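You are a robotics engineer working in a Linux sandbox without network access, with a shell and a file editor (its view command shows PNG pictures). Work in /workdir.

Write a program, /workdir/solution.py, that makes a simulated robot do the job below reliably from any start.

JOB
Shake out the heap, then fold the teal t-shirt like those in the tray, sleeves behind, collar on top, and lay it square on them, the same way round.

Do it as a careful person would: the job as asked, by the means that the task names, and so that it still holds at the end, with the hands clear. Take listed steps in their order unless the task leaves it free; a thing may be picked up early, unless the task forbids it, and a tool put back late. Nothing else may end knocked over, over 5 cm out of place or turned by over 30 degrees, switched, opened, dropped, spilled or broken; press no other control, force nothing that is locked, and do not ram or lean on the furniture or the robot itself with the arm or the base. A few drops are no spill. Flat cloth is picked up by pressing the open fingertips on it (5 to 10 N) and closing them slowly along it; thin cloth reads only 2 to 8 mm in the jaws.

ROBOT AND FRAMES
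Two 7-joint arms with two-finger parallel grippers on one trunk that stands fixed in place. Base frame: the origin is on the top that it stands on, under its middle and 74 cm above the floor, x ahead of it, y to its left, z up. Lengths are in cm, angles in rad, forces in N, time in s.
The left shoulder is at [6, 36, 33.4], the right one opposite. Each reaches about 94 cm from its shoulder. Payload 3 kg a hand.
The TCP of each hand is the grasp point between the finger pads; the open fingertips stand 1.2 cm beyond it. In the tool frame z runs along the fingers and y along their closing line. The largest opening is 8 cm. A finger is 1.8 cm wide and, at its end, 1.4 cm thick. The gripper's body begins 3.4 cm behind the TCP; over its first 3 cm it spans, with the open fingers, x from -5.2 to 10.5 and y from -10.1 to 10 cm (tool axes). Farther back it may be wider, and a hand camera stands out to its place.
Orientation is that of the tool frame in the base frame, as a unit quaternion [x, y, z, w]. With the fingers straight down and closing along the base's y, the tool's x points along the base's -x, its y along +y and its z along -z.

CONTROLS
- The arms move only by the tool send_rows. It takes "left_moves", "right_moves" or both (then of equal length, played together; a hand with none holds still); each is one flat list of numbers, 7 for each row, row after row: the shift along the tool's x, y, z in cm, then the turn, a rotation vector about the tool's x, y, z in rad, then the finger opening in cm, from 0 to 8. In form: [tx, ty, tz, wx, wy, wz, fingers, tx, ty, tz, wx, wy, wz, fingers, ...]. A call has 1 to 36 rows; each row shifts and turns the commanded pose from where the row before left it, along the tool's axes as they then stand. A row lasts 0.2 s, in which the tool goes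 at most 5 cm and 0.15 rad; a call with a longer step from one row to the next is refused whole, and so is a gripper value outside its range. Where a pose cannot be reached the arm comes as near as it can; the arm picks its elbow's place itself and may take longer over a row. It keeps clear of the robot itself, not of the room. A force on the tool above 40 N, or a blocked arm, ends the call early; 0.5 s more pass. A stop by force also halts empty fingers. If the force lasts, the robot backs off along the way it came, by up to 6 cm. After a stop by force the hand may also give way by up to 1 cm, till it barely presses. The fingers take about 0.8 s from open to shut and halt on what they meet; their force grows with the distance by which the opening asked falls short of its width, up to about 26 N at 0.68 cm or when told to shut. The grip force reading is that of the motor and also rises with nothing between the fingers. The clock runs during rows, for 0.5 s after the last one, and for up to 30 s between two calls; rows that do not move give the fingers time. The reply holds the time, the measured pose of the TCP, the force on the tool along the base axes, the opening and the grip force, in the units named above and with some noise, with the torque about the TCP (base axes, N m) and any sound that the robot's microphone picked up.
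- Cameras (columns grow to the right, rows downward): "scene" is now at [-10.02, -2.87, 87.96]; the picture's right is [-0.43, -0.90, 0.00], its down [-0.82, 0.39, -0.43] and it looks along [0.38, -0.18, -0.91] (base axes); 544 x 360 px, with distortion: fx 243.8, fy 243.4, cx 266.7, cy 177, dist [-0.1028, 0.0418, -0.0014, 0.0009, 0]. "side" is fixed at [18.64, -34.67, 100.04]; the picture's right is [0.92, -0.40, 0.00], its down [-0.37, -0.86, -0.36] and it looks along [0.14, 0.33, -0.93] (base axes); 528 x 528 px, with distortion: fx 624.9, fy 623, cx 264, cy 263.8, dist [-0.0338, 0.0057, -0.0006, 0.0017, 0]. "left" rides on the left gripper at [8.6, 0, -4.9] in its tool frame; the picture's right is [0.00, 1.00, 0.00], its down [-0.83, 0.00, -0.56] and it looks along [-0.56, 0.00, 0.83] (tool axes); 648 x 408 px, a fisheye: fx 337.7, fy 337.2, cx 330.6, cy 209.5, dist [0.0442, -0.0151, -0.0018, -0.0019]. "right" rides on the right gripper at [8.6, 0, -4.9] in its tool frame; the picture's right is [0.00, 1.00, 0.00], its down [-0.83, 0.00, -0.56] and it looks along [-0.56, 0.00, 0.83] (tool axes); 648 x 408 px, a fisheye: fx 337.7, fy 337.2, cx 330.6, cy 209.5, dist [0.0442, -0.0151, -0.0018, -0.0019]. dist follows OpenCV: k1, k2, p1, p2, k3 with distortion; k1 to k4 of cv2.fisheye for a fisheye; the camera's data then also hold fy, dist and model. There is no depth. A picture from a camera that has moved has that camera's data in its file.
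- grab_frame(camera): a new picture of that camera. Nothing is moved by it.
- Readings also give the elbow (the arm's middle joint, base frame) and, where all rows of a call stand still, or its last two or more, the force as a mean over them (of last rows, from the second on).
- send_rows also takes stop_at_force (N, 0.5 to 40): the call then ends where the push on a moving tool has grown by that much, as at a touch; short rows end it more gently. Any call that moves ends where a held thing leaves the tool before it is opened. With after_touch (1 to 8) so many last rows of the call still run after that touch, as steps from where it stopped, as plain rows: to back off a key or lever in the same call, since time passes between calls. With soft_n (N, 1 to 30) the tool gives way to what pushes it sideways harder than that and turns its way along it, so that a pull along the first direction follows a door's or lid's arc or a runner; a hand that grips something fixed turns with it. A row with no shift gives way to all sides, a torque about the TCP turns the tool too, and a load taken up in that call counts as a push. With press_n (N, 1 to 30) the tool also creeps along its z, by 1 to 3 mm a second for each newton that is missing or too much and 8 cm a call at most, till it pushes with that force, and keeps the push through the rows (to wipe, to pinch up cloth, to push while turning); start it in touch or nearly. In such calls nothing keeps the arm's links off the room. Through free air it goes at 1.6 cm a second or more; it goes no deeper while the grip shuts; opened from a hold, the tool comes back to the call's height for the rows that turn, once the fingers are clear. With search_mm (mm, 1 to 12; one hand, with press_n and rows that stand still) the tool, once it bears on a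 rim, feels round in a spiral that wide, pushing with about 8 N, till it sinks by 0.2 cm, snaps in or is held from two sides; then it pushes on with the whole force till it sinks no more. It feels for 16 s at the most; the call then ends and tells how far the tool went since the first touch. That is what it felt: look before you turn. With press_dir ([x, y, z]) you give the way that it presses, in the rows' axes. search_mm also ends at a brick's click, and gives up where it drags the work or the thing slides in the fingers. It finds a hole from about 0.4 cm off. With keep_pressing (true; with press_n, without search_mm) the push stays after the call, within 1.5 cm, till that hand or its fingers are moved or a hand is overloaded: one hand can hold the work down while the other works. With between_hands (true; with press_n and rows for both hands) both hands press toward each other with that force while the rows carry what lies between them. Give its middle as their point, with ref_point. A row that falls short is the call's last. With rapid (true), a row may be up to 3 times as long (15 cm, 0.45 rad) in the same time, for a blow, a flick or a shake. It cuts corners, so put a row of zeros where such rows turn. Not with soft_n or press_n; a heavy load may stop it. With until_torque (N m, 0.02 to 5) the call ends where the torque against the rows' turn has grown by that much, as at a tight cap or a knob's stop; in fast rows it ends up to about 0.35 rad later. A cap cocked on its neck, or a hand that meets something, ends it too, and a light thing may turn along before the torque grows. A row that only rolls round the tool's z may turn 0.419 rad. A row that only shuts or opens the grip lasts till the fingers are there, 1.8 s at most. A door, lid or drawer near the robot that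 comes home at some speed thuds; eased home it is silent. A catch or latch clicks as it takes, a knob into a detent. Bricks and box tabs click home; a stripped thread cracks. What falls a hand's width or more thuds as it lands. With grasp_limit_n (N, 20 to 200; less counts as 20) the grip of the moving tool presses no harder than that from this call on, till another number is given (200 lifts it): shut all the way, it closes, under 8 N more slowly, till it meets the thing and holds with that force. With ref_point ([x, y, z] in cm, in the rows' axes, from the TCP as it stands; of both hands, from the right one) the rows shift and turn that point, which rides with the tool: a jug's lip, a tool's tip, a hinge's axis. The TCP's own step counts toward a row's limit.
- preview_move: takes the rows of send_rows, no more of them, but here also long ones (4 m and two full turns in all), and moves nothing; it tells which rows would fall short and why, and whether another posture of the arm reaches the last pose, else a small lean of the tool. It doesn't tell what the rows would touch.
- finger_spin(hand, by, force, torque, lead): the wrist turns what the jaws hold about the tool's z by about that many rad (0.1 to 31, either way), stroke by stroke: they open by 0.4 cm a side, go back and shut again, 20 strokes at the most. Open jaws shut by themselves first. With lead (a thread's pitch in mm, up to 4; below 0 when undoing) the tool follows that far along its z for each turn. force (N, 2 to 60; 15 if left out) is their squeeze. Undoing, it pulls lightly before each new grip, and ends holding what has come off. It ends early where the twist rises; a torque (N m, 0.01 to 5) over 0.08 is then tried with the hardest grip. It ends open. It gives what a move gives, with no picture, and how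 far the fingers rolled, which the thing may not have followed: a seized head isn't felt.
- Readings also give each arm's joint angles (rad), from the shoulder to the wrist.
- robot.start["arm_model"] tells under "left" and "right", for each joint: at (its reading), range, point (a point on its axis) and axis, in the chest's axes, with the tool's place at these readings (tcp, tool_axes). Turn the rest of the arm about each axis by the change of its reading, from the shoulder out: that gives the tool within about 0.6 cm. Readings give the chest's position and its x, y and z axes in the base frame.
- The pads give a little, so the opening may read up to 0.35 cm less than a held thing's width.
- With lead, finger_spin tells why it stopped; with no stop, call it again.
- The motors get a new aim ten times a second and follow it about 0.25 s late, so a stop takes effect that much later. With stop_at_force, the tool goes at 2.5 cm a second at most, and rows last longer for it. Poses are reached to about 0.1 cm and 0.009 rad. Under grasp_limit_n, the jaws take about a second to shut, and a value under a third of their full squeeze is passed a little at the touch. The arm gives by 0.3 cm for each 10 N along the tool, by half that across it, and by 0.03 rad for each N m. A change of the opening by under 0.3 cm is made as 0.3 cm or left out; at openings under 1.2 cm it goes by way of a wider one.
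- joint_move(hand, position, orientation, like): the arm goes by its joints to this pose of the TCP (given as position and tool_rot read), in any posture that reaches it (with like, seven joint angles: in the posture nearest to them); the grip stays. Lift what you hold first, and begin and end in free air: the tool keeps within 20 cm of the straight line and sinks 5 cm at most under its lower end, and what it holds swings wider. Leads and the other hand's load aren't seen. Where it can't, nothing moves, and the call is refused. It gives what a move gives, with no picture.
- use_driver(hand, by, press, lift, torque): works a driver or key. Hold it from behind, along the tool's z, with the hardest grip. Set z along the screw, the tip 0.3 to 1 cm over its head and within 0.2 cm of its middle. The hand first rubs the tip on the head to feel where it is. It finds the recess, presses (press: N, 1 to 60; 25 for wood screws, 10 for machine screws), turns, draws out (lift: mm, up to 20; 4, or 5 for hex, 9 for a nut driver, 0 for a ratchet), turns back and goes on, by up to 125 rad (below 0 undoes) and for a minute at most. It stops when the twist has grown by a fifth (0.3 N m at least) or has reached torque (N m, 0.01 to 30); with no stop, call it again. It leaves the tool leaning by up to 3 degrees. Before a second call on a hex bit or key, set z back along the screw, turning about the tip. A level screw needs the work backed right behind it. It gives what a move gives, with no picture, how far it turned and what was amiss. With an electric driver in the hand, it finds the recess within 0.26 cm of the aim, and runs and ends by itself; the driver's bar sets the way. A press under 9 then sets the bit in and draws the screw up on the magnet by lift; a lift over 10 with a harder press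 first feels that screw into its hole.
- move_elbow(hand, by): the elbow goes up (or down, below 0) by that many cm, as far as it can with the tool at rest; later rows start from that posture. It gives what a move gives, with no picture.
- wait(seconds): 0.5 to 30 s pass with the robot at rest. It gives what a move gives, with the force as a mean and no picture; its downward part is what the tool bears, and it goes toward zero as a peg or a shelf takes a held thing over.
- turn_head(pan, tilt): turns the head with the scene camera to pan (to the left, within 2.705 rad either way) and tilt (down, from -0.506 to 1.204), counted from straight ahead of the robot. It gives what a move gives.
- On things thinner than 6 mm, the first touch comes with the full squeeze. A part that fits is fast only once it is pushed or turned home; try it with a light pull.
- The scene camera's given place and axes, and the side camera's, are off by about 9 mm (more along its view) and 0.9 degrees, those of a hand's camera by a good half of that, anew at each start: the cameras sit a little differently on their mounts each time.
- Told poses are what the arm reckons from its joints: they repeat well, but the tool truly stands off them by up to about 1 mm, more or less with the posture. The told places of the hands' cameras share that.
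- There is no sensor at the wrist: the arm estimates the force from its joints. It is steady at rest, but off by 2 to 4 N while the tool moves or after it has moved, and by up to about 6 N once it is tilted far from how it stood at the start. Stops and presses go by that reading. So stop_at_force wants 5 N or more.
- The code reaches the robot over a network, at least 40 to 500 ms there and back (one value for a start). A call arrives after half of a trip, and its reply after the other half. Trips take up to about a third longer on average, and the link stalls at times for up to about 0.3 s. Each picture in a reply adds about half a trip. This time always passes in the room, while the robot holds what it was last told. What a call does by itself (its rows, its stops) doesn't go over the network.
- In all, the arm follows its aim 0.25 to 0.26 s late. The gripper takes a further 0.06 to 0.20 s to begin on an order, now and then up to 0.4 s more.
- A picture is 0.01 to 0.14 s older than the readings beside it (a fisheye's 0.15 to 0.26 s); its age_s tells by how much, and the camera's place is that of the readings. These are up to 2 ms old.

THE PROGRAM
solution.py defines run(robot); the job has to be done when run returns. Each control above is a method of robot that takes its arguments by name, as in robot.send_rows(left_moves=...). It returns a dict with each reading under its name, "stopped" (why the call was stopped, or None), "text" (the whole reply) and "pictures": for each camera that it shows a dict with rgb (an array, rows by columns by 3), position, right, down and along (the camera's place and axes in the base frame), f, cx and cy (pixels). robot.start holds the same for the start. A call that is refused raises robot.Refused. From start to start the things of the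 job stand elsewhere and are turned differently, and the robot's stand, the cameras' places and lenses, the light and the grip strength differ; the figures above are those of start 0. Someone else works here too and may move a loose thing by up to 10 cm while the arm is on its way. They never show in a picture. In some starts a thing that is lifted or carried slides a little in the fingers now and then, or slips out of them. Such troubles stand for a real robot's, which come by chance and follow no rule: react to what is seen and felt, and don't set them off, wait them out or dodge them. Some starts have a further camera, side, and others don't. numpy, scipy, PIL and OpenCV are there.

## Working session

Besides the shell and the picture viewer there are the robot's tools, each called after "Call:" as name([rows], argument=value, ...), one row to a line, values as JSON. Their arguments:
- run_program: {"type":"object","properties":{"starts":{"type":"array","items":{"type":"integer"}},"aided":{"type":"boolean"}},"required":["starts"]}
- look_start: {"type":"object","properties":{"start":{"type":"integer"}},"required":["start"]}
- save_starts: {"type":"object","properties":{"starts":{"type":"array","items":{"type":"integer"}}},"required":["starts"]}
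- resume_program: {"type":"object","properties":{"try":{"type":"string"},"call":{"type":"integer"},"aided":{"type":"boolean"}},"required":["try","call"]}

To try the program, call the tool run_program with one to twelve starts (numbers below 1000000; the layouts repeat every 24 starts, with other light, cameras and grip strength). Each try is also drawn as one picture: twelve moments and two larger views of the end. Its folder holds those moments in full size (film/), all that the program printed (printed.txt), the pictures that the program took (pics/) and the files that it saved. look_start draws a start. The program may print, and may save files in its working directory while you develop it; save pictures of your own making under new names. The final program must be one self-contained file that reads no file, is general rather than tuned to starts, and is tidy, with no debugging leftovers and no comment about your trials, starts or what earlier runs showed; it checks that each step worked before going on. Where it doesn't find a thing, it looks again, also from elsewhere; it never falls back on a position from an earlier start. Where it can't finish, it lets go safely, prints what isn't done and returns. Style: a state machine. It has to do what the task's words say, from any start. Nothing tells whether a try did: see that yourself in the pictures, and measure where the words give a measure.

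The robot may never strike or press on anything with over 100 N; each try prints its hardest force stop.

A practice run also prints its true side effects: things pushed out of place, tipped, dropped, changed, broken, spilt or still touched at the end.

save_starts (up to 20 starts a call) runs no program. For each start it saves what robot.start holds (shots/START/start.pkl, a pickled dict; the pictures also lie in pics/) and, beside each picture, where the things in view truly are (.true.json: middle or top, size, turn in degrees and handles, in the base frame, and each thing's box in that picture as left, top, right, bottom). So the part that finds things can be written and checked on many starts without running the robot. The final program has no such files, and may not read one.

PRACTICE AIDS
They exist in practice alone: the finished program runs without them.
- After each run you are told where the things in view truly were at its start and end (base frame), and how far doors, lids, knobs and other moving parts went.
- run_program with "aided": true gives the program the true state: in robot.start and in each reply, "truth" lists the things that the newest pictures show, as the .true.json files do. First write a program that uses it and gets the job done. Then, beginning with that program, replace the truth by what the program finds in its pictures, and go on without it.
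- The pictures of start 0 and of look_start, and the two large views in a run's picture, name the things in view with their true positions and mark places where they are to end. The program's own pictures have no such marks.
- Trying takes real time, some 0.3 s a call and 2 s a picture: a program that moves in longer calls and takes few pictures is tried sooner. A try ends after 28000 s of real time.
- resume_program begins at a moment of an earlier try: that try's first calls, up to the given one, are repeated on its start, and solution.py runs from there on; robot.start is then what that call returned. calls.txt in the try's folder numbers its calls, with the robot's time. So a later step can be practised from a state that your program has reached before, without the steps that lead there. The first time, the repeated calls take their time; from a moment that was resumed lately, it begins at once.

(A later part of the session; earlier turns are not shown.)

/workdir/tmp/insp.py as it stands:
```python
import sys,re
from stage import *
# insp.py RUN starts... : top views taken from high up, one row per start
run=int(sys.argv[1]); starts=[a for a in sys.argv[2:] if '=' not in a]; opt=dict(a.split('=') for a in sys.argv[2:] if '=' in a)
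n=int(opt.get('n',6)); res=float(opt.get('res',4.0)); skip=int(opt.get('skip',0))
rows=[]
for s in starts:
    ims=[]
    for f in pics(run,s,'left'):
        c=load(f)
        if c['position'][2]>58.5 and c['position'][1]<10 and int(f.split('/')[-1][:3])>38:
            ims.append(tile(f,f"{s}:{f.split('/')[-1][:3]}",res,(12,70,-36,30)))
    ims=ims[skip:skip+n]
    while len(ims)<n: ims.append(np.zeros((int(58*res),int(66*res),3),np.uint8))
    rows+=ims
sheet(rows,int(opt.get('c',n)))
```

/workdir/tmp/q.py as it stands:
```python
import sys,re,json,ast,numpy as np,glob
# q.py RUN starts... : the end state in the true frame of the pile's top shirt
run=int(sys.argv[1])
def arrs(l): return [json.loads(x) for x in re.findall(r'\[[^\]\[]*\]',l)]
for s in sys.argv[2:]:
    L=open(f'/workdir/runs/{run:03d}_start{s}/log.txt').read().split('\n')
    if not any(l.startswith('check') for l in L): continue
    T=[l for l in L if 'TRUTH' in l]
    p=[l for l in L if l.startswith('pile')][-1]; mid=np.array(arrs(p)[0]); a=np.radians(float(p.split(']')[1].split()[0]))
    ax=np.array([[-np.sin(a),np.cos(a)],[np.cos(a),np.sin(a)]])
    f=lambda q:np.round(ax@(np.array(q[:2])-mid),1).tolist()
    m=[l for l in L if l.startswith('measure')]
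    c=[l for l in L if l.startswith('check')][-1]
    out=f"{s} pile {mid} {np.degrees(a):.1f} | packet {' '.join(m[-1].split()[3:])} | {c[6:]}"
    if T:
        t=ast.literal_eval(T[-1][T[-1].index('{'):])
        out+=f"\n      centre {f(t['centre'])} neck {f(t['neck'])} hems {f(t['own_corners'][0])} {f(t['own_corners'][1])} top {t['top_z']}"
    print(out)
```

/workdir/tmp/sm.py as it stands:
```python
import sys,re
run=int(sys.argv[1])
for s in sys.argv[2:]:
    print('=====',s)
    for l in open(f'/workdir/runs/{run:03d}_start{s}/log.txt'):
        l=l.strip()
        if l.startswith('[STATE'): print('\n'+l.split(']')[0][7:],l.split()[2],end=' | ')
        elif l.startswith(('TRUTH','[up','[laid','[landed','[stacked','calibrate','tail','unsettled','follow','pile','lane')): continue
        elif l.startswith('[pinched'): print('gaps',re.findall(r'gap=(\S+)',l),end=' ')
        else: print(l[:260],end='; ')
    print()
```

```bash
cd /workdir; S="61 60 52 54 99 103 104 105 107 93"; python3 tmp/q.py 50 $S; grep -h "^skew" runs/050_start{61,60,52,54,99,103,104,105,107,93}/log.txt; sed -i "s/'\[up',/'[up','[lifted','[over',/" tmp/sm.py; python3 tmp/sm.py 50 74 140 | sed -e 's/: the force on the tool passed[^[]*\[\]/ 40N/g' | cut -c1-330; cd tmp; python3 top.py 50 $S
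```

```text
61 pile [45.87 40.01] 3.3 | packet 0.03 width 17.32 length 21.59 out 0.29 | [-9.24, -10.97] [8.89, 11.32] 356.36 20.76 print -0.48 -1.37 3.78 overhang 0.44
      centre [-0.1, 1.4] neck [-0.8, -9.8] hems [-4.5, -8.3] [3.8, -6.9] top 8.8
60 pile [48.02 41.36] 12.1 | packet -0.03 width 18.39 length 22.01 out 0.24 | [-9.99, -10.53] [9.24, 12.28] 386.36 22.64 print 0.2 -0.25 4.2 overhang 1.36
      centre [0.2, 2.2] neck [-1.0, -9.1] hems [-5.1, -6.4] [4.8, -5.9] top 8.4
52 pile [50.43 41.33] 1.7 | packet 0.03 width 18.83 length 22.29 out 0.3 | [-11.18, -10.54] [9.61, 12.01] 398.56 21.56 print -0.21 0.46 3.79 overhang 2.3
      centre [-0.2, 2.2] neck [-1.9, -8.3] hems [-6.6, -7.9] [2.7, -6.0] top 8.4
54 pile [47.87 35.78] 6.0 | packet -0.03 width 19.02 length 22.44 out 0.41 | [-10.62, -11.44] [10.67, 12.23] 427.0 23.0 print -0.68 -1.14 3.89 overhang 1.71
      centre [-0.2, 1.5] neck [-1.0, -10.2] hems [-2.8, -6.9] [6.5, -6.4] top 8.3
99 pile [42.64 38.39] -12.2 | packet 0.06 width 18.97 length 21.9 out 0.65 | [-9.56, -12.14] [10.53, 11.04] 410.68 20.64 print 0.24 -1.5 3.16 overhang 1.67
      centre [0.2, 0.6] neck [1.0, -10.8] hems [-5.2, -9.6] [7.0, -8.4] top 8.2
103 pile [47.38 33.8 ] 18.7 | packet -0.04 width 18.72 length 22.51 out 0.35 | [-10.1, -11.7] [9.86, 11.77] 413.12 21.84 print -0.15 -1.71 3.61 overhang 1.23
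      centre [-0.2, 1.2] neck [0.0, -10.7] hems [-6.0, -7.6] [5.7, -6.9] top 8.1
104 pile [43.18 39.44] 1.2 | packet 0.06 width 18.65 length 21.68 out 0.15 | [-10.55, -11.79] [10.41, 11.43] 407.56 19.84 print 0.15 -1.58 2.88 overhang 1.71
      centre [0.2, 1.0] neck [-0.6, -10.4] hems [-5.4, -7.5] [6.6, -8.1] top 8.2
105 pile [41.51 38.92] 10.2 | packet 0.07 width 18.59 length 22.0 out 0.44 | [-9.17, -11.29] [10.1, 11.93] 394.76 21.84 print 0.06 -0.94 3.63 overhang 1.2
      centre [0.2, 1.6] neck [1.0, -10.0] hems [-5.2, -8.8] [5.1, -7.1] top 8.4
107 pile [48.23 33.57] -6.8 | packet 0.01 width 19.04 length 22.64 out 0.42 | [-10.12, -10.51] [10.17, 12.33] 400.96 20.92 print -0.37 0.62 4.02 overhang 1.44
      centre [0.1, 2.0] neck [0.2, -8.2] hems [-4.1, -10.1] [6.1, -5.7] top 8.5
93 pile [42.12 39.22] -6.2 | packet -0.04 width 19.05 length 22.51 out 0.17 | [-10.02, -10.73] [9.07, 11.38] 380.04 22.84 print -0.81 -1.02 4.06 overhang 1.18
      centre [-0.1, 1.0] neck [-0.4, -9.8] hems [-5.2, -9.5] [6.0, -5.7] top 8.6
skew [7.63, 7.73]
skew [8.81, 8.58]
skew [7.62, 9.47]
skew [7.83, 9.59]
skew [8.52, 8.94]
skew [8.82, 8.9]
skew [8.28, 8.25]
skew [7.57, 8.01]
skew [7.36, 10.42]
skew [7.61, 9.27]
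===== 74

survey t=0.0 | edge 68.2; 
shake_out t=35.6 | gaps ['0.47', '8.0'] 
hang t=45.9 | 
take_end t=56.6 | gaps ['0.43', '0.71'] 
open_out t=69.1 | 
inspect t=82.5 | inspect area 850.68 cut False hem [29.51, -8.89] -6.46 1.12 motif 0.0 edge 68.2; 
take_corners t=90.1 | corners 8.44 [33.35, -33.41] [29.71, 15.4] [52.02, -28.09]; 
shake_out t=90.1 | gaps ['0.47', '3.47'] 
hang t=101.0 | 
take_end t=111.9 | gaps ['0.47', '0.68'] 
open_out t=124.2 | 
inspect t=138.1 | inspect area 553.6 cut False hem [28.09, -12.1] -0.01 1.37 motif 0.0 edge 68.2; 
take_corners t=145.3 | corners 15.92 [30.79, -35.55] [30.6, 15.22] [49.35, -12.67]; 
shake_out t=145.3 | SHORT stopped in row 11 (left hand) 40N; SHORT stopped in row 6 (left hand) 40N; SHORT stopped in row 3 (left hand) 40N; gaps ['0.37', '3.47'] 
hang t=158.6 | 
take_end t=169.6 | gaps ['0.37', '0.78'] 
open_out t=182.3 | 
inspect t=196.3 | inspect area 552.2 cut False hem [28.72, -11.7] -1.41 1.47 motif 0.0 edge 68.2; 
take_corners t=204.3 | corners 15.28 [30.39, -35.08] [30.59, 15.09] [49.95, -13.27]; 
shake_out t=204.3 | gaps ['0.4', '3.44'] 
hang t=215.2 | 
take_end t=226.4 | gaps ['0.4', '0.62'] 
open_out t=239.3 | 
inspect t=252.4 | inspect area 555.64 cut False hem [28.32, -12.36] -3.01 1.5 motif 0.0 edge 68.2; 
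take_corners t=260.5 | corners 15.36 [30.45, -35.09] [31.04, 15.71] [49.35, -13.88]; 
shake_out t=260.5 | SHORT stopped in row 12 (left hand) 40N; SHORT stopped in row 2 (left hand) 40N; SHORT stopped in row 5 (left hand) 40N; gaps ['0.37', '3.5'] 
hang t=273.4 | 
take_end t=284.4 | gaps ['0.37', '0.62'] 
open_out t=296.9 | 
inspect t=310.7 | inspect area 559.68 cut False hem [28.54, -12.86] -2.95 1.49 motif 0.0 edge 68.2; 
take_corners t=317.8 | corners 15.43 [30.54, -35.25] [31.27, 15.6] [49.57, -13.63]; 
shake_out t=317.8 | gaps ['0.43', '3.56'] 
hang t=328.6 | 
take_end t=339.6 | gaps ['0.4', '0.4'] 
open_out t=352.1 | 
inspect t=365.2 | inspect area 547.4 cut False hem [29.25, -14.15] -4.54 1.54 motif 0.0 edge 68.2; 
take_corners t=372.4 | corners 15.18 [29.68, -36.38] [32.07, 15.5] [49.17, -14.27]; 
shake_out t=372.4 | SHORT stopped in row 12 (left hand) 40N; SHORT stopped in row 3 (left hand) 40N; gaps ['0.4', '3.5'] 
hang t=384.9 | 
take_end t=395.5 | 
shake_out t=404.8 | gaps ['0.68', '3.5'] 
hang t=414.1 | 
take_end t=424.9 | 
shake_out t=435.5 | gaps ['0.43', '3.5'] 
hang t=444.1 | 
withdraw t=454.8 | 
===== 140

survey t=0.0 | edge 58.0; 
shake_out t=44.6 | gaps ['0.44', '8.0'] 
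hang t=55.9 | 
take_end t=66.8 | gaps ['0.42', '0.42'] 
open_out t=79.4 | 
inspect t=93.0 | inspect area 987.6 cut False hem [55.98, -3.65] -165.31 1.6 motif 0.0 edge 58.0; 
take_corners t=100.7 | corners 0.64 [28.91, -33.19] [28.1, 15.98] [59.08, -20.43]; SHORT stopped in row 14 (left hand) 40N; SHORT stopped in row 2 (left hand) 40N; gaps ['0.46', '0.36'] 
lay_out t=115.9 | 
inspect t=131.4 | inspect area 849.36 cut False hem [34.94, -6.58] -5.64 0.39 motif 0.0 edge 58.0; tips [[24.25, 17.42], [24.39, 23.13]]; 
draw_flat t=138.6 | gaps ['0.36', '0.29'] 
inspect t=159.4 | inspect area 1328.8 cut False hem [20.52, -7.64] 0.21 0.45 motif 0.0 edge 58.0; tips [[21.3, 34.79], [18.81, 35.97]]; 
take_sleeves t=167.3 | gaps ['0.44', '0.4'] 
lay_out t=180.8 | 
inspect t=195.7 | inspect area 998.84 cut False hem [29.78, -7.89] -1.61 0.39 motif 0.0 edge 58.0; tips [[21.57, 27.01], [20.31, 26.69]]; 
draw_flat t=203.4 | gaps ['0.34', '0.38'] 
inspect t=225.1 | inspect area 1355.0 cut False hem [20.67, -7.62] 0.03 0.49 motif 0.0 edge 58.0; tips [[21.93, 34.15], [19.88, 35.76]]; 
take_sleeves t=233.0 | gaps ['0.48', '0.4'] 
lay_out t=245.8 | 
inspect t=260.7 | inspect area 978.24 cut False hem [30.51, -7.83] -0.26 0.39 motif 0.0 edge 58.0; tips [[22.45, 24.79], [21.6, 25.46]]; 
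draw_flat t=267.7 | gaps ['0.42', '0.38'] 
inspect t=288.7 | inspect area 1345.16 cut False hem [20.81, -7.43] -0.46 0.54 motif 0.0 edge 58.0; tips [[22.41, 32.8], [20.0, 34.94]]; 
take_sleeves t=297.5 | gaps ['0.44', '0.4'] 
lay_out t=310.1 | 
inspect t=325.0 | inspect area 965.2 cut False hem [31.3, -7.23] -1.73 0.41 motif 0.0 edge 58.0; tips [[21.76, 26.42], [21.67, 25.26]]; 
draw_flat t=332.0 | gaps ['0.34', '0.38'] 
inspect t=352.9 | inspect area 1340.72 cut False hem [20.71, -7.23] -0.06 0.52 motif 0.0 edge 58.0; tips [[22.41, 32.39], [20.25, 33.91]]; 
shake_out t=361.0 | gaps ['0.36', '3.49'] 
hang t=371.9 | 
take_end t=382.7 | 
shake_out t=392.1 | gaps ['0.42', '3.49'] 
hang t=401.1 | 
take_end t=412.0 | 
shake_out t=421.6 | gaps ['0.38', '3.49'] 
hang t=431.8 | 
take_end t=442.6 | 
withdraw t=452.0 | 
```

View /workdir/tmp/o.png

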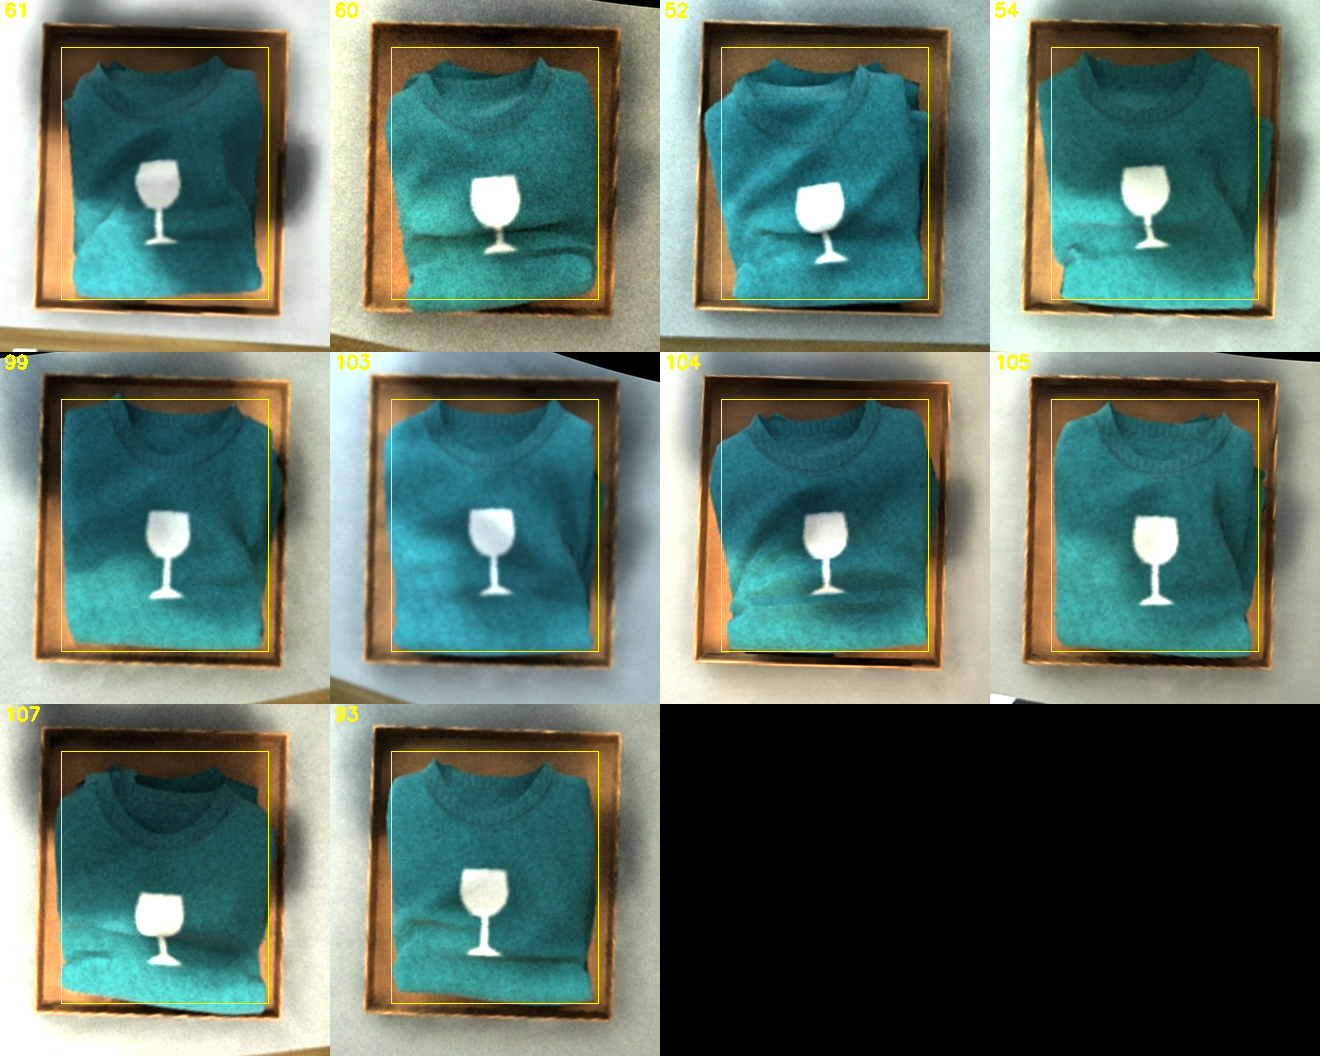

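```bash
cd /workdir/tmp && python3 insp.py 50 74 140 n=8 c=4 res=5
```

```text
(no output)
```

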